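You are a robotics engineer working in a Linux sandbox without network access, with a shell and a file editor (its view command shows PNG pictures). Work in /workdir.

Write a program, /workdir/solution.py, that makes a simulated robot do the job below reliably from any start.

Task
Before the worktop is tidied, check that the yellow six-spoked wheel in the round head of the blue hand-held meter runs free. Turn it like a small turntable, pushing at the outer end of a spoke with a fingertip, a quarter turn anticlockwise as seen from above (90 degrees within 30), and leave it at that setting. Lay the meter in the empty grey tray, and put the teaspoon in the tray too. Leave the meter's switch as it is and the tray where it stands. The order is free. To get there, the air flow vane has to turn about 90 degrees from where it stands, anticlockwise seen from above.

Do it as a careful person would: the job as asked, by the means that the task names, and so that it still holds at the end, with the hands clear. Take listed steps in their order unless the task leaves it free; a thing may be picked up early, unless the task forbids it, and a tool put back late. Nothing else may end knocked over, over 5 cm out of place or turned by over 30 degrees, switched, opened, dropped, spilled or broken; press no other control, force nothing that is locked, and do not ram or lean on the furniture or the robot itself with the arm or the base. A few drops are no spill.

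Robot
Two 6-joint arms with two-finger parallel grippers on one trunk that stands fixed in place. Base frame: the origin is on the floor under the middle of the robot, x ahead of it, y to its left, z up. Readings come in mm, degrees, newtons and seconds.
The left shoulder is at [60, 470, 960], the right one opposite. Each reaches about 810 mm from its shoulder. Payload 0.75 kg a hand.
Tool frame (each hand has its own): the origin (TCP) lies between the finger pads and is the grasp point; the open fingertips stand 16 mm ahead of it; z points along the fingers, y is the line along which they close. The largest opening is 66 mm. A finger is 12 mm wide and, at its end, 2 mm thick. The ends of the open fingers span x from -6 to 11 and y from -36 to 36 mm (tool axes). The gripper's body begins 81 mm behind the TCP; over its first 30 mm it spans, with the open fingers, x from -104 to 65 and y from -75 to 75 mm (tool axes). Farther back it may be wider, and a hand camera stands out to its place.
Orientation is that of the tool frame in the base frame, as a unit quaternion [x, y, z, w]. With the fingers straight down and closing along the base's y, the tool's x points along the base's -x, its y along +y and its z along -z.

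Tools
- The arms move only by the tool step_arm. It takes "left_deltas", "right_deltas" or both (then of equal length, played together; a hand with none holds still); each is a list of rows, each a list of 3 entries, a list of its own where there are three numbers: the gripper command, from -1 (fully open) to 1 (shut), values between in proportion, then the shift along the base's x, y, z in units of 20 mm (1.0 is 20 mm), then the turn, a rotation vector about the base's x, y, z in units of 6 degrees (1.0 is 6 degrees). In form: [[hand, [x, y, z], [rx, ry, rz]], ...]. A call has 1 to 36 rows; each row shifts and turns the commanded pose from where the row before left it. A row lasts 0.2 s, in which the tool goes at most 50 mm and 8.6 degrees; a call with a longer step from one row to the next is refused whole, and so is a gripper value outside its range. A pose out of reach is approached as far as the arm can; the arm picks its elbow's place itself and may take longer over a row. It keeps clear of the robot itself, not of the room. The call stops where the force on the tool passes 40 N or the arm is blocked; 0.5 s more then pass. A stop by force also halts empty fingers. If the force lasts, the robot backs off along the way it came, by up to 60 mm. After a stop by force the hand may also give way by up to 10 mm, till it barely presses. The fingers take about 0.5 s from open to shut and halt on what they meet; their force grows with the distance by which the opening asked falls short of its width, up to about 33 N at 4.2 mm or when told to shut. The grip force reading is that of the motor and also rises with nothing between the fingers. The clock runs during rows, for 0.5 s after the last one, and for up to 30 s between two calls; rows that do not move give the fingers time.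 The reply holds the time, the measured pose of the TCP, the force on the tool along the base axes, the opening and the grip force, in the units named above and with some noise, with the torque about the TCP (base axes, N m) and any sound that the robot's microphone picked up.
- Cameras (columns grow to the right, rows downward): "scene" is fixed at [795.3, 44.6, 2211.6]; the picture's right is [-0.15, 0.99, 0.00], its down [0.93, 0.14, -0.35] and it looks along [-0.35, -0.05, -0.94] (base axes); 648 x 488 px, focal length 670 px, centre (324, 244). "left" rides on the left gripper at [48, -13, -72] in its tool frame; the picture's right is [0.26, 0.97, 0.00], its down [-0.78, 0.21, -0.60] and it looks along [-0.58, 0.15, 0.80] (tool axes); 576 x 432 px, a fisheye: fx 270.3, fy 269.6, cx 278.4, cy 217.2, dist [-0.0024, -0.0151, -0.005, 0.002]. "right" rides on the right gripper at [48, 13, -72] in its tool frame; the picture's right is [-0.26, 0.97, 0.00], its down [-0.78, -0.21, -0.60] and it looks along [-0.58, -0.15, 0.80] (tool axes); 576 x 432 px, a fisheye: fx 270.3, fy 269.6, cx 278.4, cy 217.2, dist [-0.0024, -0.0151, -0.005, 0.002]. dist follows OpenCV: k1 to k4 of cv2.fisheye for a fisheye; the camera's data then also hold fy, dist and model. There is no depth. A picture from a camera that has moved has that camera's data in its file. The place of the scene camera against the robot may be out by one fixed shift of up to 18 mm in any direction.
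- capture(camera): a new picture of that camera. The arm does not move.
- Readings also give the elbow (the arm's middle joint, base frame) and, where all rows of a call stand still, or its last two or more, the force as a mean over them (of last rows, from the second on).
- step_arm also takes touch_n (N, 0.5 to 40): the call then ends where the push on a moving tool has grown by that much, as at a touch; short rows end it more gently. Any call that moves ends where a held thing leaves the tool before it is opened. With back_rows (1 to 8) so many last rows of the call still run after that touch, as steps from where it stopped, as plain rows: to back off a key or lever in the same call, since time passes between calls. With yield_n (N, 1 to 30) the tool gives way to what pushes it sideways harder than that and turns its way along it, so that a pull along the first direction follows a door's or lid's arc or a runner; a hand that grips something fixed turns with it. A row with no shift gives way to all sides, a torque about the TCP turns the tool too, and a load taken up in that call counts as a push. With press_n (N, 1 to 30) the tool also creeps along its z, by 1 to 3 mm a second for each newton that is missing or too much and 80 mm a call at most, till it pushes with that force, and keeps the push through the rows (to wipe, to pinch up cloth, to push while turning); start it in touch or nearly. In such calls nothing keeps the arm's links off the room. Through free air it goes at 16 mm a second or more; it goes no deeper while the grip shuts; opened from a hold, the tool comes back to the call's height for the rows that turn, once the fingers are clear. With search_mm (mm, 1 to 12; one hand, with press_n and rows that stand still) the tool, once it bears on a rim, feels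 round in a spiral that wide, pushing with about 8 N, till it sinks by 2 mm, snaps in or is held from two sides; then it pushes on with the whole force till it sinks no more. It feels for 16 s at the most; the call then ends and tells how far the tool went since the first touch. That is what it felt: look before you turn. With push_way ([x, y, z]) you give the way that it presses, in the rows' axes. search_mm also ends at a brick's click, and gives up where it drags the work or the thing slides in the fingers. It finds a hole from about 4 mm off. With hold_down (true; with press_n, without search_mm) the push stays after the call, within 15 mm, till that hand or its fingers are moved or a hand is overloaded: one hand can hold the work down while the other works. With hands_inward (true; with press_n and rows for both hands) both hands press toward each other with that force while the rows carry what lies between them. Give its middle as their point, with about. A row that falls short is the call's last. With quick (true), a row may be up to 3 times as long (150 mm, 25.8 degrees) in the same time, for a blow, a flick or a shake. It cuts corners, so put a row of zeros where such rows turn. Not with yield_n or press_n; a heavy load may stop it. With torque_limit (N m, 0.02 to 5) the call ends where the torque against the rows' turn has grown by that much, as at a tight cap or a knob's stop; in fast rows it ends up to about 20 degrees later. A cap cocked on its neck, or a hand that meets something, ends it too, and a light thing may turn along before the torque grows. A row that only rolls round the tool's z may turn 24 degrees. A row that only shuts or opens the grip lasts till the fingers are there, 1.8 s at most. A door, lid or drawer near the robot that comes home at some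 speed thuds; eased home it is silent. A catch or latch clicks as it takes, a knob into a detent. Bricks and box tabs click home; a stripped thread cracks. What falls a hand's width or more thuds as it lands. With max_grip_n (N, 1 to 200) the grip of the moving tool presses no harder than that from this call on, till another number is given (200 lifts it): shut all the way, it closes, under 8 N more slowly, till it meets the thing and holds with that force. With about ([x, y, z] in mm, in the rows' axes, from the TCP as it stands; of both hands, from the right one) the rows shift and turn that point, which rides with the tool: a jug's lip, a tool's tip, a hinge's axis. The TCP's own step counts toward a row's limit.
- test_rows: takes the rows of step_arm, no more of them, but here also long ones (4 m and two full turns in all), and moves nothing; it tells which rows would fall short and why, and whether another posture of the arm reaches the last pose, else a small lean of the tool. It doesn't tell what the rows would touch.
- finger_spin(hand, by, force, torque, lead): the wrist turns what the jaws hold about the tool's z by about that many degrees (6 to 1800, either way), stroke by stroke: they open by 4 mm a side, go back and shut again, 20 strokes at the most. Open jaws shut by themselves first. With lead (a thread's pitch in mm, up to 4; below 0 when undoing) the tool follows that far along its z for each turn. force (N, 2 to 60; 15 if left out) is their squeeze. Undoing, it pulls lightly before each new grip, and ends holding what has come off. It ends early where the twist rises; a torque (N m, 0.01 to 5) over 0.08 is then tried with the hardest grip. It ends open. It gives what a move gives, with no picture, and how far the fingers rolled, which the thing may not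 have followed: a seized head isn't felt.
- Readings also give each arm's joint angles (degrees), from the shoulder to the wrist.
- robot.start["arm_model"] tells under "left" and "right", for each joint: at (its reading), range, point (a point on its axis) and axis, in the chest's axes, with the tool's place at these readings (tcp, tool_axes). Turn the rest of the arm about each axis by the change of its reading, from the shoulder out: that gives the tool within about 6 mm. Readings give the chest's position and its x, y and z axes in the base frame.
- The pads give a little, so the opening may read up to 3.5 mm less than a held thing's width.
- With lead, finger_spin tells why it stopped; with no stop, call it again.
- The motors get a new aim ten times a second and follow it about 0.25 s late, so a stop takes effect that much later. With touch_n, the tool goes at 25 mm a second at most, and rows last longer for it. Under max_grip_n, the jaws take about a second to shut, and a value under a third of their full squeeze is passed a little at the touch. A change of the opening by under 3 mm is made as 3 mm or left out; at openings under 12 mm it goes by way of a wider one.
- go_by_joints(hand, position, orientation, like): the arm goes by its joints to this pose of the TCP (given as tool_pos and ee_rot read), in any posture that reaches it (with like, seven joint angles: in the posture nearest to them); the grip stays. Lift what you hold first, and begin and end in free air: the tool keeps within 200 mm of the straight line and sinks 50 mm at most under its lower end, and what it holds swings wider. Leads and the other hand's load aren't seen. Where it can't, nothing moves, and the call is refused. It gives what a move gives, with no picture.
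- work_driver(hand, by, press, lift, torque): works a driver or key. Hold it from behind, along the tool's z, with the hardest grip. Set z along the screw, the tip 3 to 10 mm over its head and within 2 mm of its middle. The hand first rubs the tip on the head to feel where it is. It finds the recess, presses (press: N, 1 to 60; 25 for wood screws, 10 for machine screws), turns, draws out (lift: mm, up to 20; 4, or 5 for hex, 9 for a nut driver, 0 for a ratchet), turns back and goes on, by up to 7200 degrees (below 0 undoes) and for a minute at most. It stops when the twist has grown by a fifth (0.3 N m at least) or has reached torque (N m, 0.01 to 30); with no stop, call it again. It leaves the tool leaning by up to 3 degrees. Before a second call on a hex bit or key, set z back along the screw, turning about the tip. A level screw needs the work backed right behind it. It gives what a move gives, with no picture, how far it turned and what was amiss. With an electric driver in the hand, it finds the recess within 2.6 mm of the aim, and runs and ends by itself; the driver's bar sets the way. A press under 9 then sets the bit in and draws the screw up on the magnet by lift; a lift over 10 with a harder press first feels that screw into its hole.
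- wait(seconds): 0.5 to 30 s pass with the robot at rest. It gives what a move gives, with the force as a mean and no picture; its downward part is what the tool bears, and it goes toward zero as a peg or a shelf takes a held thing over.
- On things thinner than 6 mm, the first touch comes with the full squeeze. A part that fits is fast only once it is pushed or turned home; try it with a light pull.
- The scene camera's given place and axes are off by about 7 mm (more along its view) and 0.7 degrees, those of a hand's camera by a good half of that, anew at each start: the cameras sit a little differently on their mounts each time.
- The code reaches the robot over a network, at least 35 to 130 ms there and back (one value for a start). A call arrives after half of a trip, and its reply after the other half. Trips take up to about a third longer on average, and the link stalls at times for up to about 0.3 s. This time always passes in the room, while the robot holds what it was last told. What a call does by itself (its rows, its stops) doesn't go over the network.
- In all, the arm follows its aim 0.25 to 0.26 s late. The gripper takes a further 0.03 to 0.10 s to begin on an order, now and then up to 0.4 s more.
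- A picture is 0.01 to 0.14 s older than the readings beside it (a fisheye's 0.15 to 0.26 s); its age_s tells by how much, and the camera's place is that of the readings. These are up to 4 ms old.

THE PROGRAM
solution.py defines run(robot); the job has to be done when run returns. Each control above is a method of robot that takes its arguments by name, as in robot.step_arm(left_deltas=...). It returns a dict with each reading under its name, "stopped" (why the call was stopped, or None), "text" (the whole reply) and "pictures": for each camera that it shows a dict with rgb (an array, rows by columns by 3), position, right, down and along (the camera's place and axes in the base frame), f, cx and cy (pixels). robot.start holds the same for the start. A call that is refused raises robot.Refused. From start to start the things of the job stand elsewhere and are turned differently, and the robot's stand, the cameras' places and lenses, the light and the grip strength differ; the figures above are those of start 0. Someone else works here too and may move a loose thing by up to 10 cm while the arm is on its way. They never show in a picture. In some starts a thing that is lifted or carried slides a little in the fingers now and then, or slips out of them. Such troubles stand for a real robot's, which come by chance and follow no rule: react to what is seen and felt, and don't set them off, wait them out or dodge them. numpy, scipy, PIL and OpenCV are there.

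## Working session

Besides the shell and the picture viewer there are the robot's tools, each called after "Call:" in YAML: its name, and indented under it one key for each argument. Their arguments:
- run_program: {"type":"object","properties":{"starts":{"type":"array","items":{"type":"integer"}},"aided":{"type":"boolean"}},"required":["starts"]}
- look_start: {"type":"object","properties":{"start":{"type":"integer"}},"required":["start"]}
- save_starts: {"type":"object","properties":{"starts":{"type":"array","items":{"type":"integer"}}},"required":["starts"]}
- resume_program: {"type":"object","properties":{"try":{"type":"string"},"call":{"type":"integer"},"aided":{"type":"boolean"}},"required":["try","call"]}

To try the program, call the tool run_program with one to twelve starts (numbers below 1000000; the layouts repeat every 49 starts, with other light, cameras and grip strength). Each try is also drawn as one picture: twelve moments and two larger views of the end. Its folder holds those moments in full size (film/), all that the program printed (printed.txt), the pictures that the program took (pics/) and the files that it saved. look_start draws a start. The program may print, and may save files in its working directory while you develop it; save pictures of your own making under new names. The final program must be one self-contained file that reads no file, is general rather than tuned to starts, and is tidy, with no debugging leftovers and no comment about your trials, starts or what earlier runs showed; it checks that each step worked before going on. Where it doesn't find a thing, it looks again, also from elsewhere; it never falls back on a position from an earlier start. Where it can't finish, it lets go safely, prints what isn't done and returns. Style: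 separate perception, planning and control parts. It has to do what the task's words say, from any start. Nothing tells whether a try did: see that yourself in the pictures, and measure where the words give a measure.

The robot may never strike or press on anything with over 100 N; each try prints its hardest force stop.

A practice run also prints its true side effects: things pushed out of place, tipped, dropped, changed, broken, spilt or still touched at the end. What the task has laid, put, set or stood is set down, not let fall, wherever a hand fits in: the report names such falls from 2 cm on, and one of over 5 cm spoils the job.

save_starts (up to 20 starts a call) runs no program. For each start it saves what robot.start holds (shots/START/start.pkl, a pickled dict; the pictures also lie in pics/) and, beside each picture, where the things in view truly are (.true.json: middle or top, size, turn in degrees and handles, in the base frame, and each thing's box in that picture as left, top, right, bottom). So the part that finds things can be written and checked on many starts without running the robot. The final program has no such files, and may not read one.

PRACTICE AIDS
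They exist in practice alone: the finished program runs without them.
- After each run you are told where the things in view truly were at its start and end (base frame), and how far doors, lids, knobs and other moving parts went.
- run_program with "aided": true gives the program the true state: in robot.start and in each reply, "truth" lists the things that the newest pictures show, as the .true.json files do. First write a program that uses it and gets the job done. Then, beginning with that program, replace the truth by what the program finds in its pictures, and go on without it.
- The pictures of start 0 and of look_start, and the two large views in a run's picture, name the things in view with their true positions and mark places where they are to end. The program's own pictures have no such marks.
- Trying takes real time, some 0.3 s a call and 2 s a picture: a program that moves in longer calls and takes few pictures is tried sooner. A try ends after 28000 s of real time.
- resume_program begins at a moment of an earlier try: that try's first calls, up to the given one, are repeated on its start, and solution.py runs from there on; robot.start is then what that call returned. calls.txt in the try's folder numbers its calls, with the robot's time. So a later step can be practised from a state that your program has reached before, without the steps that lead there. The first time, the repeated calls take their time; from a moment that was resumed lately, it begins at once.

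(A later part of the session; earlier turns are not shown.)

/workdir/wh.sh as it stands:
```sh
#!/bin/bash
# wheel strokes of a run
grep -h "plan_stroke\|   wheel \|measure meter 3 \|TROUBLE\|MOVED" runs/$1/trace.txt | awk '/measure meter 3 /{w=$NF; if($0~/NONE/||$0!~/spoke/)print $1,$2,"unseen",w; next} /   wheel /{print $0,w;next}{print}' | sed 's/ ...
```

Call:
run_program:
  starts: [98,101,104,107,110,113,116,119,122,125,128,131]
  aided: true

```text
start 98: the program ran to its end; ended at 300 s after 203 calls; force stops 0; side effects: none; picture: runs/030_start98/film.png
truly, at the start (base frame, mm): air flow vane middle [376.0, 311.0, 925.0], turned to -0.0 degrees (shut 0.0, open 360.0); air flow meter middle [437.0, 310.0, 929.0], turned 89.0 degrees; door kit tray top [468.0, -114.0, 918.0], turned 180.0 degrees; teaspoon middle [515.0, -346.0, 922.0], turned 102.0 degrees; door kit tray middle [468.0, -114.0, 935.0], turned 180.0 degrees; air flow meter switch middle [497.0, 308.0, 956.0], turned to -0.0 degrees (shut 0.0, open 50.0)
truly, at the end (base frame, mm): air flow vane middle [532.0, -133.0, 929.0], turned to 86.2 degrees (shut 0.0, open 360.0); air flow meter middle [471.0, -132.0, 933.0], turned -91.0 degrees; door kit tray top [467.0, -115.0, 918.0], turned 180.0 degrees; teaspoon middle [453.0, -65.0, 926.0], turned 177.0 degrees
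truly, parts that move: air flow vane turns from 0 (shut) to 360 (open) degrees: -0 at the start, -0 to 86.2 on the way, 86.2 at the end; air flow meter switch turns from 0 (shut) to 50 (open) degrees: -0 at the start, -0 to -0 on the way, -0 at the end; driver battery release key turns from 0 (shut) to 14 (open) degrees: -0 at the start, -0 to -0 on the way, -0 at the end; second wood screw slides from 0 (shut) to 20 (open) mm: -0 at the start, -0 to -0 on the way, -0 at the end; cordless driver trigger slides from 0 (shut) to 7 (open) mm: -0 at the start, -0 to -0 on the way, -0 at the end; first wood screw slides from 0 (shut) to 20 (open) mm: -0 at the start, -0 to -0 on the way, -0 at the end; driver chuck turns from 0 (shut) to 360 (open) degrees: -0 at the start, -0 to -0 on the way, -0 at the end; first standing dowel slides from 0 (shut) to 11 (open) mm: 0 at the start, 0 to 0 on the way, 0 at the end
Trouble: the teaspoon was lost from sight.
t 300 calls 203 wheel 86.0

start 101: the program ran to its end; ended at 208 s after 139 calls; force stops 0; side effects: none; picture: runs/030_start101/film.png
truly, at the start (base frame, mm): air flow vane middle [491.0, 141.0, 925.0], turned to -0.0 degrees (shut 0.0, open 360.0); air flow meter middle [486.0, 202.0, 929.0], turned -176.0 degrees; door kit tray top [363.0, -56.0, 918.0], turned 60.0 degrees; teaspoon middle [414.0, -257.0, 922.0], turned -146.0 degrees; door kit tray middle [363.0, -56.0, 935.0], turned 60.0 degrees; air flow meter switch middle [482.0, 262.0, 956.0], turned to -0.0 degrees (shut 0.0, open 50.0); first panel cam middle [585.0, -170.0, 933.0], turned to 0.0 degrees (shut 0.0, open 180.0); second wood screw middle [600.0, 160.0, 973.0], slid to -0.0 (shut 0.0, open 20.0); third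 wood screw middle [600.0, 60.0, 953.0], slid to 20.5 (shut 0.0, open 20.0); fixing rail middle [600.0, 160.0, 938.0], turned -90.0 degrees; first wood screw middle [600.0, 260.0, 973.0], slid to -0.0 (shut 0.0, open 20.0); drawer side panel middle [620.0, -230.0, 924.0], turned -90.0 degrees; first standing dowel middle [660.0, -110.0, 946.0], slid to 0.0 (shut 0.0, open 11.0); oak knob middle [555.0, 360.0, 929.0], turned -90.0 degrees
truly, at the end (base frame, mm): air flow vane middle [319.0, -105.0, 929.0], turned to 90.4 degrees (shut 0.0, open 360.0); air flow meter middle [348.0, -52.0, 933.0], turned 151.0 degrees; door kit tray top [363.0, -56.0, 918.0], turned 60.0 degrees; teaspoon middle [390.0, -74.0, 926.0], turned -129.0 degrees; moisture meter switch middle [597.0, -526.0, 956.0], turned to -0.0 degrees (shut 0.0, open 50.0); oak knob middle [555.0, 360.0, 929.0], turned -90.0 degrees; moisture meter middle [637.0, -531.0, 929.0], turned -98.0 degrees
truly, parts that move: air flow vane turns from 0 (shut) to 360 (open) degrees: -0 at the start, -0 to 90.4 on the way, 90.4 at the end; air flow meter switch turns from 0 (shut) to 50 (open) degrees: -0 at the start, -0 to -0 on the way, -0 at the end; first panel cam turns from 0 (shut) to 180 (open) degrees: 0 at the start, 0 to 0 on the way, 0 at the end; second wood screw slides from 0 (shut) to 20 (open) mm: -0 at the start, -0 to -0 on the way, -0 at the end; third wood screw slides from 0 (shut) to 20 (open) mm: 20.5 at the start, 20.5 to 20.5 on the way, 20.5 at the end; first wood screw slides from 0 (shut) to 20 (open) mm: -0 at the start, -0 to -0 on the way, -0 at the end; first standing dowel slides from 0 (shut) to 11 (open) mm: 0 at the start, 0 to 0 on the way, 0 at the end; driver battery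 release key turns from 0 (shut) to 14 (open) degrees: -0 at the start, -0 to -0 on the way, -0 at the end
t 207 calls 139 wheel 91.0

start 104: the program ran to its end; ended at 212 s after 153 calls; force stops 0; side effects: none; picture: runs/030_start104/film.png
truly, at the start (base frame, mm): air flow vane middle [369.0, 209.0, 925.0], turned to -0.0 degrees (shut 0.0, open 360.0); air flow meter middle [405.0, 159.0, 929.0], turned 36.0 degrees; door kit tray top [398.0, -118.0, 918.0], turned 106.0 degrees; teaspoon middle [385.0, -345.0, 922.0], turned 106.0 degrees; air flow meter switch middle [441.0, 111.0, 956.0], turned to -0.0 degrees (shut 0.0, open 50.0); door kit tray middle [398.0, -118.0, 935.0], turned 106.0 degrees; second wood screw middle [650.0, 60.0, 973.0], slid to -0.0 (shut 0.0, open 20.0); first wood screw middle [650.0, 160.0, 973.0], slid to -0.0 (shut 0.0, open 20.0); fixing rail middle [650.0, 60.0, 938.0], turned -90.0 degrees; oak knob middle [605.0, 260.0, 929.0], turned -90.0 degrees; third wood screw middle [650.0, -40.0, 953.0], slid to 20.5 (shut 0.0, open 20.0); first panel cam middle [635.0, -270.0, 933.0], turned to 0.0 degrees (shut 0.0, open 180.0)
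truly, at the end (base frame, mm): air flow vane middle [346.0, -78.0, 929.0], turned to 84.0 degrees (shut 0.0, open 360.0); air flow meter middle [364.0, -137.0, 933.0], turned 17.0 degrees; door kit tray top [384.0, -118.0, 918.0], turned 110.0 degrees; teaspoon middle [417.0, -103.0, 926.0], turned -70.0 degrees; air flow meter switch middle [382.0, -194.0, 960.0], turned to -0.0 degrees (shut 0.0, open 50.0); moisture meter switch middle [647.0, -626.0, 956.0], turned to -0.0 degrees (shut 0.0, open 50.0)
truly, parts that move: air flow vane turns from 0 (shut) to 360 (open) degrees: -0 at the start, -0.3 to 88.8 on the way, 84 at the end; air flow meter switch turns from 0 (shut) to 50 (open) degrees: -0 at the start, -0 to -0 on the way, -0 at the end; second wood screw slides from 0 (shut) to 20 (open) mm: -0 at the start, -0 to -0 on the way, -0 at the end; first wood screw slides from 0 (shut) to 20 (open) mm: -0 at the start, -0 to -0 on the way, -0 at the end; third wood screw slides from 0 (shut) to 20 (open) mm: 20.5 at the start, 20.5 to 20.5 on the way, 20.5 at the end; first panel cam turns from 0 (shut) to 180 (open) degrees: 0 at the start, 0 to 0 on the way, 0 at the end; driver battery release key turns from 0 (shut) to 14 (open) degrees: -0 at the start, -0 to -0 on the way, -0 at the end; cordless driver trigger slides from 0 (shut) to 7 (open) mm: -0 at the start, -0 to -0 on the way, -0 at the end
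t 212 calls 153 wheel 83.5

start 107: the program ran to its end; ended at 221 s after 160 calls; force stops 0; side effects: none; picture: runs/030_start107/film.png
truly, at the start (base frame, mm): air flow vane middle [503.0, 220.0, 925.0], turned to -0.0 degrees (shut 0.0, open 360.0); air flow meter middle [444.0, 236.0, 929.0], turned -105.0 degrees; door kit tray top [426.0, -13.0, 918.0], turned 61.0 degrees; teaspoon middle [509.0, -241.0, 922.0], turned 65.0 degrees; air flow meter switch middle [386.0, 251.0, 956.0], turned to -0.0 degrees (shut 0.0, open 50.0); door kit tray middle [426.0, -13.0, 935.0], turned 61.0 degrees; oak knob middle [605.0, 260.0, 929.0], turned -90.0 degrees; first wood screw middle [650.0, 160.0, 973.0], slid to -0.0 (shut 0.0, open 20.0); second wood screw middle [650.0, 60.0, 973.0], slid to -0.0 (shut 0.0, open 20.0); fixing rail middle [650.0, 60.0, 938.0], turned -90.0 degrees; first panel cam middle [635.0, -270.0, 933.0], turned to 0.0 degrees (shut 0.0, open 180.0)
truly, at the end (base frame, mm): air flow vane middle [381.0, -59.0, 929.0], turned to 95.4 degrees (shut 0.0, open 360.0); air flow meter middle [416.0, -9.0, 933.0], turned 144.0 degrees; door kit tray top [426.0, -13.0, 918.0], turned 61.0 degrees; teaspoon middle [454.0, -52.0, 926.0], turned -121.0 degrees; cabinet leg middle [630.0, 580.0, 955.0], turned -90.0 degrees; moisture meter switch middle [647.0, -626.0, 956.0], turned to -0.0 degrees (shut 0.0, open 50.0)
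truly, parts that move: air flow vane turns from 0 (shut) to 360 (open) degrees: -0 at the start, -1.3 to 95.4 on the way, 95.4 at the end; air flow meter switch turns from 0 (shut) to 50 (open) degrees: -0 at the start, -0 to -0 on the way, -0 at the end; first wood screw slides from 0 (shut) to 20 (open) mm: -0 at the start, -0 to -0 on the way, -0 at the end; second wood screw slides from 0 (shut) to 20 (open) mm: -0 at the start, -0 to -0 on the way, -0 at the end; first panel cam turns from 0 (shut) to 180 (open) degrees: 0 at the start, 0 to 0 on the way, 0 at the end; moisture meter switch turns from 0 (shut) to 50 (open) degrees: -0 at the start, -0 to -0 on the way, -0 at the end; driver battery release key turns from 0 (shut) to 14 (open) degrees: -0 at the start, -0 to -0 on the way, -0 at the end; cordless driver trigger slides from 0 (shut) to 7 (open) mm: -0 at the start, -0 to -0 on the way, -0 at the end
t 221 calls 160 wheel 95.8

start 110: the program ran to its end; ended at 276 s after 189 calls; force stops 0; side effects: none; picture: runs/030_start110/film.png
truly, at the start (base frame, mm): air flow vane middle [458.0, 246.0, 925.0], turned to -0.0 degrees (shut 0.0, open 360.0); air flow meter middle [483.0, 190.0, 929.0], turned 24.0 degrees; door kit tray top [473.0, -78.0, 918.0], turned -96.0 degrees; teaspoon middle [461.0, -405.0, 922.0], turned 34.0 degrees; door kit tray middle [473.0, -78.0, 935.0], turned -96.0 degrees; screw carton middle [650.0, 600.0, 942.0], turned -82.0 degrees; air flow meter switch middle [508.0, 136.0, 956.0], turned to -0.0 degrees (shut 0.0, open 50.0); cabinet leg middle [630.0, 480.0, 955.0], turned -90.0 degrees; second wood screw middle [650.0, -40.0, 973.0], slid to -0.0 (shut 0.0, open 20.0); fixing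 rail middle [650.0, -40.0, 938.0], turned -90.0 degrees; first wood screw middle [650.0, 60.0, 973.0], slid to -0.0 (shut 0.0, open 20.0)
truly, at the end (base frame, mm): air flow vane middle [463.0, -137.0, 929.0], turned to 90.3 degrees (shut 0.0, open 360.0); air flow meter middle [469.0, -76.0, 933.0], turned 175.0 degrees; door kit tray top [473.0, -78.0, 918.0], turned -96.0 degrees; teaspoon middle [530.0, -96.0, 926.0], turned 83.0 degrees; second panel cam middle [635.0, -490.0, 933.0], turned to 0.0 degrees (shut 0.0, open 180.0)
truly, parts that move: air flow vane turns from 0 (shut) to 360 (open) degrees: -0 at the start, -2.4 to 90.3 on the way, 90.3 at the end; air flow meter switch turns from 0 (shut) to 50 (open) degrees: -0 at the start, -0 to -0 on the way, -0 at the end; second wood screw slides from 0 (shut) to 20 (open) mm: -0 at the start, -0 to -0 on the way, -0 at the end; first wood screw slides from 0 (shut) to 20 (open) mm: -0 at the start, -0 to -0 on the way, -0 at the end; second panel cam turns from 0 (shut) to 180 (open) degrees: 0 at the start, 0 to 0 on the way, 0 at the end; cordless driver trigger slides from 0 (shut) to 7 (open) mm: -0 at the start, -0 to -0 on the way, -0 at the end; driver chuck turns from 0 (shut) to 360 (open) degrees: -0 at the start, -0 to -0 on the way, -0 at the end; driver battery release key turns from 0 (shut) to 14 (open) degrees: -0 at the start, -0 to -0 on the way, -0 at the end
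t 276 calls 189 wheel 89.9

start 113: the program ran to its end; ended at 318 s after 218 calls; force stops 0; side effects: none; picture: runs/030_start113/film.png
truly, at the start (base frame, mm): air flow vane middle [401.0, 229.0, 925.0], turned to -0.0 degrees (shut 0.0, open 360.0); air flow meter middle [402.0, 290.0, 929.0], turned 178.0 degrees; door kit tray top [373.0, -52.0, 918.0], turned 0.0 degrees; teaspoon middle [479.0, -276.0, 922.0], turned 124.0 degrees; door kit tray middle [373.0, -52.0, 935.0], turned 0.0 degrees; air flow meter switch middle [404.0, 350.0, 956.0], turned to -0.0 degrees (shut 0.0, open 50.0); first wood screw middle [600.0, 210.0, 973.0], slid to -0.0 (shut 0.0, open 20.0); oak knob middle [555.0, 310.0, 929.0], turned -90.0 degrees; second wood screw middle [600.0, 110.0, 973.0], slid to -0.0 (shut 0.0, open 20.0); fixing rail middle [600.0, 110.0, 938.0], turned -90.0 degrees; first panel cam middle [585.0, -220.0, 933.0], turned to 0.0 degrees (shut 0.0, open 180.0); driver battery release key middle [611.0, 413.0, 951.0], turned to -0.0 degrees (shut 0.0, open 14.0); first standing dowel middle [660.0, -160.0, 946.0], slid to 0.0 (shut 0.0, open 11.0); battery pack middle [608.0, 471.0, 951.0], turned -85.0 degrees; drawer side panel middle [620.0, -280.0, 924.0], turned -90.0 degrees; cross screwdriver middle [700.0, 90.0, 929.0], turned -87.0 degrees
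truly, at the end (base frame, mm): air flow vane middle [432.0, -28.0, 929.0], turned to 100.0 degrees (shut 0.0, open 360.0); air flow meter middle [370.0, -28.0, 933.0], turned -90.0 degrees; door kit tray top [373.0, -52.0, 918.0], turned 0.0 degrees; teaspoon middle [376.0, -88.0, 926.0], turned 2.0 degrees; cabinet leg middle [580.0, 630.0, 955.0], turned -90.0 degrees; moisture meter switch middle [597.0, -576.0, 956.0], turned to -0.0 degrees (shut 0.0, open 50.0); battery pack middle [608.0, 471.0, 951.0], turned -85.0 degrees; driver battery release key middle [611.0, 413.0, 951.0], turned to -0.0 degrees (shut 0.0, open 14.0); moisture meter middle [637.0, -581.0, 929.0], turned -98.0 degrees; oak knob middle [555.0, 310.0, 929.0], turned -90.0 degrees; second panel cam middle [585.0, -340.0, 933.0], turned to 0.0 degrees (shut 0.0, open 180.0)
truly, parts that move: air flow vane turns from 0 (shut) to 360 (open) degrees: -0 at the start, -0 to 100 on the way, 100 at the end; air flow meter switch turns from 0 (shut) to 50 (open) degrees: -0 at the start, -0 to -0 on the way, -0 at the end; first wood screw slides from 0 (shut) to 20 (open) mm: -0 at the start, -0 to -0 on the way, -0 at the end; second wood screw slides from 0 (shut) to 20 (open) mm: -0 at the start, -0 to -0 on the way, -0 at the end; first panel cam turns from 0 (shut) to 180 (open) degrees: 0 at the start, 0 to 0 on the way, 0 at the end; driver battery release key turns from 0 (shut) to 14 (open) degrees: -0 at the start, -0 to -0 on the way, -0 at the end; first standing dowel slides from 0 (shut) to 11 (open) mm: 0 at the start, 0 to 0 on the way, 0 at the end; moisture meter switch turns from 0 (shut) to 50 (open) degrees: -0 at the start, -0 to -0 on the way, -0 at the end
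Trouble: the teaspoon was lost from sight.
t 318 calls 218 wheel 99.7

start 116: the program ran to its end; ended at 192 s after 146 calls; force stops 0; side effects: none; picture: runs/030_start116/film.png
truly, at the start (base frame, mm): air flow vane middle [451.0, 212.0, 925.0], turned to -0.0 degrees (shut 0.0, open 360.0); air flow meter middle [398.0, 241.0, 929.0], turned -119.0 degrees; door kit tray top [400.0, -11.0, 918.0], turned -177.0 degrees; teaspoon middle [317.0, -200.0, 922.0], turned 50.0 degrees; air flow meter switch middle [345.0, 270.0, 956.0], turned to -0.0 degrees (shut 0.0, open 50.0); door kit tray middle [400.0, -11.0, 935.0], turned -177.0 degrees; first wood screw middle [600.0, 210.0, 973.0], slid to -0.0 (shut 0.0, open 20.0); second wood screw middle [600.0, 110.0, 973.0], slid to -0.0 (shut 0.0, open 20.0); oak knob middle [555.0, 310.0, 929.0], turned -90.0 degrees; fixing rail middle [600.0, 110.0, 938.0], turned -90.0 degrees; third wood screw middle [600.0, 10.0, 953.0], slid to 20.5 (shut 0.0, open 20.0); first standing dowel middle [660.0, -160.0, 946.0], slid to 0.0 (shut 0.0, open 11.0); driver battery release key middle [611.0, 413.0, 951.0], turned to -0.0 degrees (shut 0.0, open 14.0); cross screwdriver middle [700.0, 90.0, 929.0], turned -87.0 degrees; drawer side panel middle [620.0, -280.0, 924.0], turned -90.0 degrees
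truly, at the end (base frame, mm): air flow vane middle [457.0, 8.0, 929.0], turned to 102.5 degrees (shut 0.0, open 360.0); air flow meter middle [396.0, 5.0, 933.0], turned -87.0 degrees; door kit tray top [400.0, -11.0, 918.0], turned -177.0 degrees; teaspoon middle [396.0, -53.0, 926.0], turned 4.0 degrees; moisture meter switch middle [597.0, -576.0, 956.0], turned to -0.0 degrees (shut 0.0, open 50.0); moisture meter middle [637.0, -581.0, 929.0], turned -98.0 degrees; oak knob middle [555.0, 310.0, 929.0], turned -90.0 degrees
truly, parts that move: air flow vane turns from 0 (shut) to 360 (open) degrees: -0 at the start, -5.2 to 102.5 on the way, 102.5 at the end; air flow meter switch turns from 0 (shut) to 50 (open) degrees: -0 at the start, -0 to -0 on the way, -0 at the end; first wood screw slides from 0 (shut) to 20 (open) mm: -0 at the start, -0 to -0 on the way, -0 at the end; second wood screw slides from 0 (shut) to 20 (open) mm: -0 at the start, -0 to -0 on the way, -0 at the end; third wood screw slides from 0 (shut) to 20 (open) mm: 20.5 at the start, 20.5 to 20.5 on the way, 20.5 at the end; first standing dowel slides from 0 (shut) to 11 (open) mm: 0 at the start, 0 to 0 on the way, 0 at the end; driver battery release key turns from 0 (shut) to 14 (open) degrees: -0 at the start, -0 to -0 on the way, -0 at the end; moisture meter switch turns from 0 (shut) to 50 (open) degrees: -0 at the start, -0 to -0 on the way, -0 at the end
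t 192 calls 146 wheel 102.5

start 119: the program ran to its end; ended at 209 s after 157 calls; force stops 0; side effects: none; picture: runs/030_start119/film.png
truly, at the start (base frame, mm): air flow vane middle [506.0, 151.0, 925.0], turned to -0.0 degrees (shut 0.0, open 360.0); air flow meter middle [446.0, 143.0, 929.0], turned -83.0 degrees; door kit tray top [374.0, -52.0, 918.0], turned -29.0 degrees; teaspoon middle [392.0, -257.0, 922.0], turned -172.0 degrees; door kit tray middle [374.0, -52.0, 935.0], turned -29.0 degrees; cabinet leg middle [580.0, 630.0, 955.0], turned -90.0 degrees; screw carton middle [600.0, 750.0, 942.0], turned -82.0 degrees; air flow meter switch middle [386.0, 136.0, 956.0], turned to -0.0 degrees (shut 0.0, open 50.0); battery pack middle [608.0, 471.0, 951.0], turned -85.0 degrees; first panel cam middle [585.0, -220.0, 933.0], turned to 0.0 degrees (shut 0.0, open 180.0); third wood screw middle [600.0, 10.0, 953.0], slid to 20.5 (shut 0.0, open 20.0); second panel cam middle [585.0, -340.0, 933.0], turned to 0.0 degrees (shut 0.0, open 180.0); drawer side panel middle [620.0, -280.0, 924.0], turned -90.0 degrees; first standing dowel middle [660.0, -160.0, 946.0], slid to 0.0 (shut 0.0, open 11.0); second wood screw middle [600.0, 110.0, 973.0], slid to -0.0 (shut 0.0, open 20.0)
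truly, at the end (base frame, mm): air flow vane middle [448.0, -82.0, 929.0], turned to 95.1 degrees (shut 0.0, open 360.0); air flow meter middle [395.0, -52.0, 933.0], turned -119.0 degrees; door kit tray top [375.0, -54.0, 918.0], turned -30.0 degrees; teaspoon middle [343.0, -94.0, 926.0], turned 150.0 degrees; moisture meter switch middle [597.0, -576.0, 956.0], turned to -0.0 degrees (shut 0.0, open 50.0); moisture meter middle [637.0, -581.0, 929.0], turned -98.0 degrees; second panel cam middle [585.0, -340.0, 933.0], turned to 0.0 degrees (shut 0.0, open 180.0)
truly, parts that move: air flow vane turns from 0 (shut) to 360 (open) degrees: -0 at the start, -0 to 95.6 on the way, 95.1 at the end; air flow meter switch turns from 0 (shut) to 50 (open) degrees: -0 at the start, -0 to -0 on the way, -0 at the end; first panel cam turns from 0 (shut) to 180 (open) degrees: 0 at the start, 0 to 0 on the way, 0 at the end; third wood screw slides from 0 (shut) to 20 (open) mm: 20.5 at the start, 20.5 to 20.5 on the way, 20.5 at the end; second panel cam turns from 0 (shut) to 180 (open) degrees: 0 at the start, 0 to 0 on the way, 0 at the end; first standing dowel slides from 0 (shut) to 11 (open) mm: 0 at the start, 0 to 0 on the way, 0 at the end; second wood screw slides from 0 (shut) to 20 (open) mm: -0 at the start, -0 to -0 on the way, 0 at the end; moisture meter switch turns from 0 (shut) to 50 (open) degrees: -0 at the start, -0 to -0 on the way, -0 at the end
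t 209 calls 157 wheel 94.6

start 122: the program ran to its end; ended at 256 s after 159 calls; force stops 0; side effects: none; picture: runs/030_start122/film.png
truly, at the start (base frame, mm): air flow vane middle [482.0, 159.0, 925.0], turned to -0.0 degrees (shut 0.0, open 360.0); air flow meter middle [461.0, 216.0, 929.0], turned -159.0 degrees; door kit tray top [380.0, -27.0, 918.0], turned -4.0 degrees; teaspoon middle [373.0, -238.0, 922.0], turned -106.0 degrees; door kit tray middle [380.0, -27.0, 935.0], turned -4.0 degrees; air flow meter switch middle [439.0, 272.0, 956.0], turned to -0.0 degrees (shut 0.0, open 50.0); oak knob middle [555.0, 260.0, 929.0], turned -90.0 degrees; first wood screw middle [600.0, 160.0, 973.0], slid to -0.0 (shut 0.0, open 20.0); second wood screw middle [600.0, 60.0, 973.0], slid to -0.0 (shut 0.0, open 20.0); fixing rail middle [600.0, 60.0, 938.0], turned -90.0 degrees; driver battery release key middle [611.0, 363.0, 951.0], turned to -0.0 degrees (shut 0.0, open 14.0); first panel cam middle [585.0, -270.0, 933.0], turned to 0.0 degrees (shut 0.0, open 180.0); battery pack middle [608.0, 421.0, 951.0], turned -85.0 degrees; first standing dowel middle [660.0, -210.0, 946.0], slid to 0.0 (shut 0.0, open 11.0); cross screwdriver middle [700.0, 40.0, 929.0], turned -87.0 degrees
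truly, at the end (base frame, mm): air flow vane middle [444.0, -14.0, 929.0], turned to 81.8 degrees (shut 0.0, open 360.0); air flow meter middle [383.0, -11.0, 933.0], turned -94.0 degrees; door kit tray top [380.0, -27.0, 918.0], turned -4.0 degrees; teaspoon middle [374.0, -68.0, 926.0], turned 174.0 degrees; moisture meter switch middle [597.0, -626.0, 956.0], turned to -0.0 degrees (shut 0.0, open 50.0); battery pack middle [608.0, 421.0, 951.0], turned -85.0 degrees; second panel cam middle [585.0, -390.0, 933.0], turned to 0.0 degrees (shut 0.0, open 180.0); moisture meter middle [637.0, -631.0, 929.0], turned -98.0 degrees
truly, parts that move: air flow vane turns from 0 (shut) to 360 (open) degrees: -0 at the start, -1.7 to 81.8 on the way, 81.8 at the end; air flow meter switch turns from 0 (shut) to 50 (open) degrees: -0 at the start, -0 to -0 on the way, -0 at the end; first wood screw slides from 0 (shut) to 20 (open) mm: -0 at the start, -0 to -0 on the way, -0 at the end; second wood screw slides from 0 (shut) to 20 (open) mm: -0 at the start, -0 to -0 on the way, -0 at the end; driver battery release key turns from 0 (shut) to 14 (open) degrees: -0 at the start, -0 to -0 on the way, -0 at the end; first panel cam turns from 0 (shut) to 180 (open) degrees: 0 at the start, 0 to 0 on the way, 0 at the end; first standing dowel slides from 0 (shut) to 11 (open) mm: 0 at the start, 0 to 0 on the way, 0 at the end; moisture meter switch turns from 0 (shut) to 50 (open) degrees: -0 at the start, -0 to -0 on the way, -0 at the end
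Trouble: the teaspoon was lost from sight.
t 256 calls 159 wheel 81.8

start 125: the program ran to its end; ended at 232 s after 155 calls; force stops 0; side effects: none; picture: runs/030_start125/film.png
truly, at the start (base frame, mm): air flow vane middle [398.0, 245.0, 925.0], turned to -0.0 degrees (shut 0.0, open 360.0); air flow meter middle [458.0, 232.0, 929.0], turned 77.0 degrees; door kit tray top [459.0, -33.0, 918.0], turned 99.0 degrees; teaspoon middle [468.0, -322.0, 922.0], turned 31.0 degrees; air flow meter switch middle [517.0, 218.0, 956.0], turned to -0.0 degrees (shut 0.0, open 50.0); door kit tray middle [459.0, -33.0, 935.0], turned 99.0 degrees; oak knob middle [605.0, 260.0, 929.0], turned -90.0 degrees; first wood screw middle [650.0, 160.0, 973.0], slid to -0.0 (shut 0.0, open 20.0); second wood screw middle [650.0, 60.0, 973.0], slid to -0.0 (shut 0.0, open 20.0); fixing rail middle [650.0, 60.0, 938.0], turned -90.0 degrees; third wood screw middle [650.0, -40.0, 953.0], slid to 20.5 (shut 0.0, open 20.0); driver battery release key middle [661.0, 363.0, 951.0], turned to -0.0 degrees (shut 0.0, open 14.0)
truly, at the end (base frame, mm): air flow vane middle [484.0, 20.0, 929.0], turned to 85.0 degrees (shut 0.0, open 360.0); air flow meter middle [492.0, -41.0, 933.0], turned 8.0 degrees; door kit tray top [459.0, -33.0, 918.0], turned 99.0 degrees; teaspoon middle [426.0, -39.0, 926.0], turned 99.0 degrees; cabinet leg middle [630.0, 580.0, 955.0], turned -90.0 degrees; moisture meter switch middle [647.0, -626.0, 956.0], turned to -0.0 degrees (shut 0.0, open 50.0)
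truly, parts that move: air flow vane turns from 0 (shut) to 360 (open) degrees: -0 at the start, -0 to 85.3 on the way, 85 at the end; air flow meter switch turns from 0 (shut) to 50 (open) degrees: -0 at the start, -0 to -0 on the way, -0 at the end; first wood screw slides from 0 (shut) to 20 (open) mm: -0 at the start, -0 to -0 on the way, -0 at the end; second wood screw slides from 0 (shut) to 20 (open) mm: -0 at the start, -0 to -0 on the way, -0 at the end; third wood screw slides from 0 (shut) to 20 (open) mm: 20.5 at the start, 20.5 to 20.5 on the way, 20.5 at the end; driver battery release key turns from 0 (shut) to 14 (open) degrees: -0 at the start, -0 to -0 on the way, -0 at the end; moisture meter switch turns from 0 (shut) to 50 (open) degrees: -0 at the start, -0 to -0 on the way, -0 at the end; cordless driver trigger slides from 0 (shut) to 7 (open) mm: -0 at the start, -0 to -0 on the way, -0 at the end
Trouble: the teaspoon was lost from sight.
t 232 calls 155 wheel 85.3

start 128: the program ran to its end; ended at 353 s after 239 calls; force stops 0; side effects: none; picture: runs/030_start128/film.png
truly, at the start (base frame, mm): air flow vane middle [427.0, 144.0, 925.0], turned to -0.0 degrees (shut 0.0, open 360.0); air flow meter middle [451.0, 200.0, 929.0], turned 156.0 degrees; door kit tray top [413.0, -76.0, 918.0], turned 8.0 degrees; teaspoon middle [306.0, -261.0, 922.0], turned 103.0 degrees; door kit tray middle [413.0, -76.0, 935.0], turned 8.0 degrees; air flow meter switch middle [475.0, 255.0, 956.0], turned to -0.0 degrees (shut 0.0, open 50.0); second wood screw middle [600.0, 110.0, 973.0], slid to -0.0 (shut 0.0, open 20.0); fixing rail middle [600.0, 110.0, 938.0], turned -90.0 degrees; first wood screw middle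 [600.0, 210.0, 973.0], slid to -0.0 (shut 0.0, open 20.0); third wood screw middle [600.0, 10.0, 953.0], slid to 20.5 (shut 0.0, open 20.0); oak knob middle [555.0, 310.0, 929.0], turned -90.0 degrees; first standing dowel middle [660.0, -160.0, 946.0], slid to 0.0 (shut 0.0, open 11.0); drawer side panel middle [620.0, -280.0, 924.0], turned -90.0 degrees
truly, at the end (base frame, mm): air flow vane middle [468.0, -43.0, 929.0], turned to 148.5 degrees (shut 0.0, open 360.0); air flow meter middle [408.0, -51.0, 933.0], turned -82.0 degrees; door kit tray top [413.0, -76.0, 918.0], turned 8.0 degrees; teaspoon middle [418.0, -110.0, 926.0], turned 7.0 degrees; moisture meter switch middle [597.0, -576.0, 956.0], turned to -0.0 degrees (shut 0.0, open 50.0); battery pack middle [608.0, 471.0, 951.0], turned -85.0 degrees; moisture meter middle [637.0, -581.0, 929.0], turned -98.0 degrees
truly, parts that move: air flow vane turns from 0 (shut) to 360 (open) degrees: -0 at the start, -0 to 195.6 on the way, 148.5 at the end; air flow meter switch turns from 0 (shut) to 50 (open) degrees: -0 at the start, -0 to -0 on the way, -0 at the end; second wood screw slides from 0 (shut) to 20 (open) mm: -0 at the start, -0 to -0 on the way, -0 at the end; first wood screw slides from 0 (shut) to 20 (open) mm: -0 at the start, -0 to -0 on the way, -0 at the end; third wood screw slides from 0 (shut) to 20 (open) mm: 20.5 at the start, 20.5 to 20.5 on the way, 20.5 at the end; first standing dowel slides from 0 (shut) to 11 (open) mm: 0 at the start, 0 to 0 on the way, 0 at the end; moisture meter switch turns from 0 (shut) to 50 (open) degrees: -0 at the start, -0 to -0 on the way, -0 at the end; cordless driver trigger slides from 0 (shut) to 7 (open) mm: -0 at the start, -0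 to -0 on the way, -0 at the end
t 352 calls 239 wheel 88.3

start 131: the program ran to its end; ended at 215 s after 148 calls; force stops 0; side effects: none; picture: runs/030_start131/film.png
truly, at the start (base frame, mm): air flow vane middle [465.0, 307.0, 925.0], turned to -0.0 degrees (shut 0.0, open 360.0); air flow meter middle [495.0, 253.0, 929.0], turned 29.0 degrees; door kit tray top [433.0, 51.0, 918.0], turned 1.0 degrees; teaspoon middle [371.0, -286.0, 922.0], turned -128.0 degrees; door kit tray middle [433.0, 51.0, 935.0], turned 1.0 degrees; air flow meter switch middle [524.0, 201.0, 956.0], turned to -0.0 degrees (shut 0.0, open 50.0); first wood screw middle [650.0, 210.0, 973.0], slid to -0.0 (shut 0.0, open 20.0); oak knob middle [605.0, 310.0, 929.0], turned -90.0 degrees; second wood screw middle [650.0, 110.0, 973.0], slid to -0.0 (shut 0.0, open 20.0); fixing rail middle [650.0, 110.0, 938.0], turned -90.0 degrees; third wood screw middle [650.0, 10.0, 953.0], slid to 20.5 (shut 0.0, open 20.0); first panel cam middle [635.0, -220.0, 933.0], turned to 0.0 degrees (shut 0.0, open 180.0)
truly, at the end (base frame, mm): air flow vane middle [373.0, 76.0, 929.0], turned to 88.3 degrees (shut 0.0, open 360.0); air flow meter middle [434.0, 76.0, 933.0], turned 91.0 degrees; door kit tray top [434.0, 51.0, 918.0], turned 1.0 degrees; teaspoon middle [434.0, 19.0, 926.0], turned 0.0 degrees
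truly, parts that move: air flow vane turns from 0 (shut) to 360 (open) degrees: -0 at the start, -0 to 88.3 on the way, 88.3 at the end; air flow meter switch turns from 0 (shut) to 50 (open) degrees: -0 at the start, -0 to -0 on the way, -0 at the end; first wood screw slides from 0 (shut) to 20 (open) mm: -0 at the start, -0 to -0 on the way, -0 at the end; second wood screw slides from 0 (shut) to 20 (open) mm: -0 at the start, -0 to -0 on the way, -0 at the end; third wood screw slides from 0 (shut) to 20 (open) mm: 20.5 at the start, 20.5 to 20.5 on the way, 20.5 at the end; first panel cam turns from 0 (shut) to 180 (open) degrees: 0 at the start, 0 to 0 on the way, 0 at the end; moisture meter switch turns from 0 (shut) to 50 (open) degrees: -0 at the start, -0 to -0 on the way, -0 at the end; driver battery release key turns from 0 (shut) to 14 (open) degrees: -0 at the start, -0 to -0 on the way, -0 at the end
t 215 calls 148 wheel 86.6
```

```bash
cd /workdir && ./wh.sh 030_start128 90
```

```text
 24.3 #11 plan_stroke Stroke(side='left', finger=-1, pitch=(-0.0), start=(-60.0), end=(38.0))
 32.4 #17 wheel -0.3 tip r16.5 a-64 z31.9 F[ 5.9 -4.7 6.9] 
 34.0 #19 wheel -0.2 tip r16.0 a-57 z17.0 F[ 2.9 -2.4 6.7] w-0.0
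 35.7 #21 wheel -0.2 tip r16.4 a-60 z5.4 F[ 3.5 -1.3 5.8] w-0.0
 37.3 #23 wheel 0.7 tip r17.5 a-56 z1.5 F[ 3.9 -4.5 10.3] w1.0
 38.9 #25 wheel 3.2 tip r18.3 a-53 z1.5 F[-15. 13.4 2.4] w3.6
 40.5 #27 wheel 23.3 tip r17.4 a-34 z1.5 F[-16. 13.1 4.2] w23.4
 42.1 #29 wheel 35.2 tip r17.3 a-22 z1.5 F[-15.6 11.9 4.1] w35.2
 43.8 #31 wheel 47.7 tip r17.4 a-10 z1.5 F[-15.8 10.5 5.4] w47.5
 45.4 #33 wheel 59.5 tip r17.3 a2 z1.6 F[-15.1 11. 5.2] w59.4
 47.0 #35 wheel 71.7 tip r17.3 a14 z1.6 F[-14.8 8.1 7.5] w71.7
 48.6 #37 wheel 84.1 tip r17.2 a27 z1.5 F[-15.5 9.1 7.5] w83.9
 50.2 #39 wheel 119.3 tip r12.1 a34 z2.1 F[ 0.2 -1.8 -3.4] w129.8
 52.3 #41 wheel 123.6 tip r11.4 a35 z17.7 F[-4.4 4. -9.2] w187.2
 68.6 #50 plan_stroke Stroke(side='left', finger=-1, pitch=(22.0), start=(-49.2), end=(-102.9))
 75.9 #55 wheel 135.3 tip r16.7 a-53 z27.4 F[ 2.7 -0.2 6.8] w187.2
 77.6 #57 wheel 135.3 tip r17.6 a-48 z14.7 F[ 2.8 -3.4 6. ] w195.6
 79.0 #59 wheel 135.5 tip r17.9 a-47 z12.5 F[ 5.2 -4.8 5.8] w195.6
 80.5 #61 wheel 135.4 tip r16.8 a-56 z11.6 F[-9.5 6.3 -4.9] w195.6
 81.9 #63 wheel 135.4 tip r15.5 a-48 z14.8 F[-9.2 6.5 -3.5] w195.6
 83.3 #65 wheel 135.3 tip r15.1 a-46 z7.1 F[ 2.6 -1.8 6.8] w195.6
 84.9 #67 wheel 135.4 tip r15.9 a-49 z-0.0 F[ 2.1 -2.1 7.3] w195.6
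 86.6 #69 wheel 119.1 tip r16.8 a-66 z-0.7 F[-8.3 5.9 1.9] w180.0
 88.2 #71 wheel 114.1 tip r16.2 a-73 z-0.9 F[-14.6 7.8 0.4] w174.5
 89.8 #73 wheel 102.7 tip r16.4 a-86 z-0.9 F[-15.4 8.4 0.2] w162.5
 91.5 #75 wheel 94.6 tip r16.3 a-94 z-0.9 F[-16.7 8.7 0.2] w154.5
 93.1 #77 wheel 88.7 tip r16.3 a-97 z3.2 F[-0.4 -0.9 -8.6] w148.5
 95.1 #79 wheel 88.5 tip r15.1 a-95 z22.6 F[ -1.2 1. -10.6] w148.5
237.0 #162 MOVED air flow meter [-1. 2. 0.]
301.9 #207 MOVED teaspoon [-2. 0. 0.]
```

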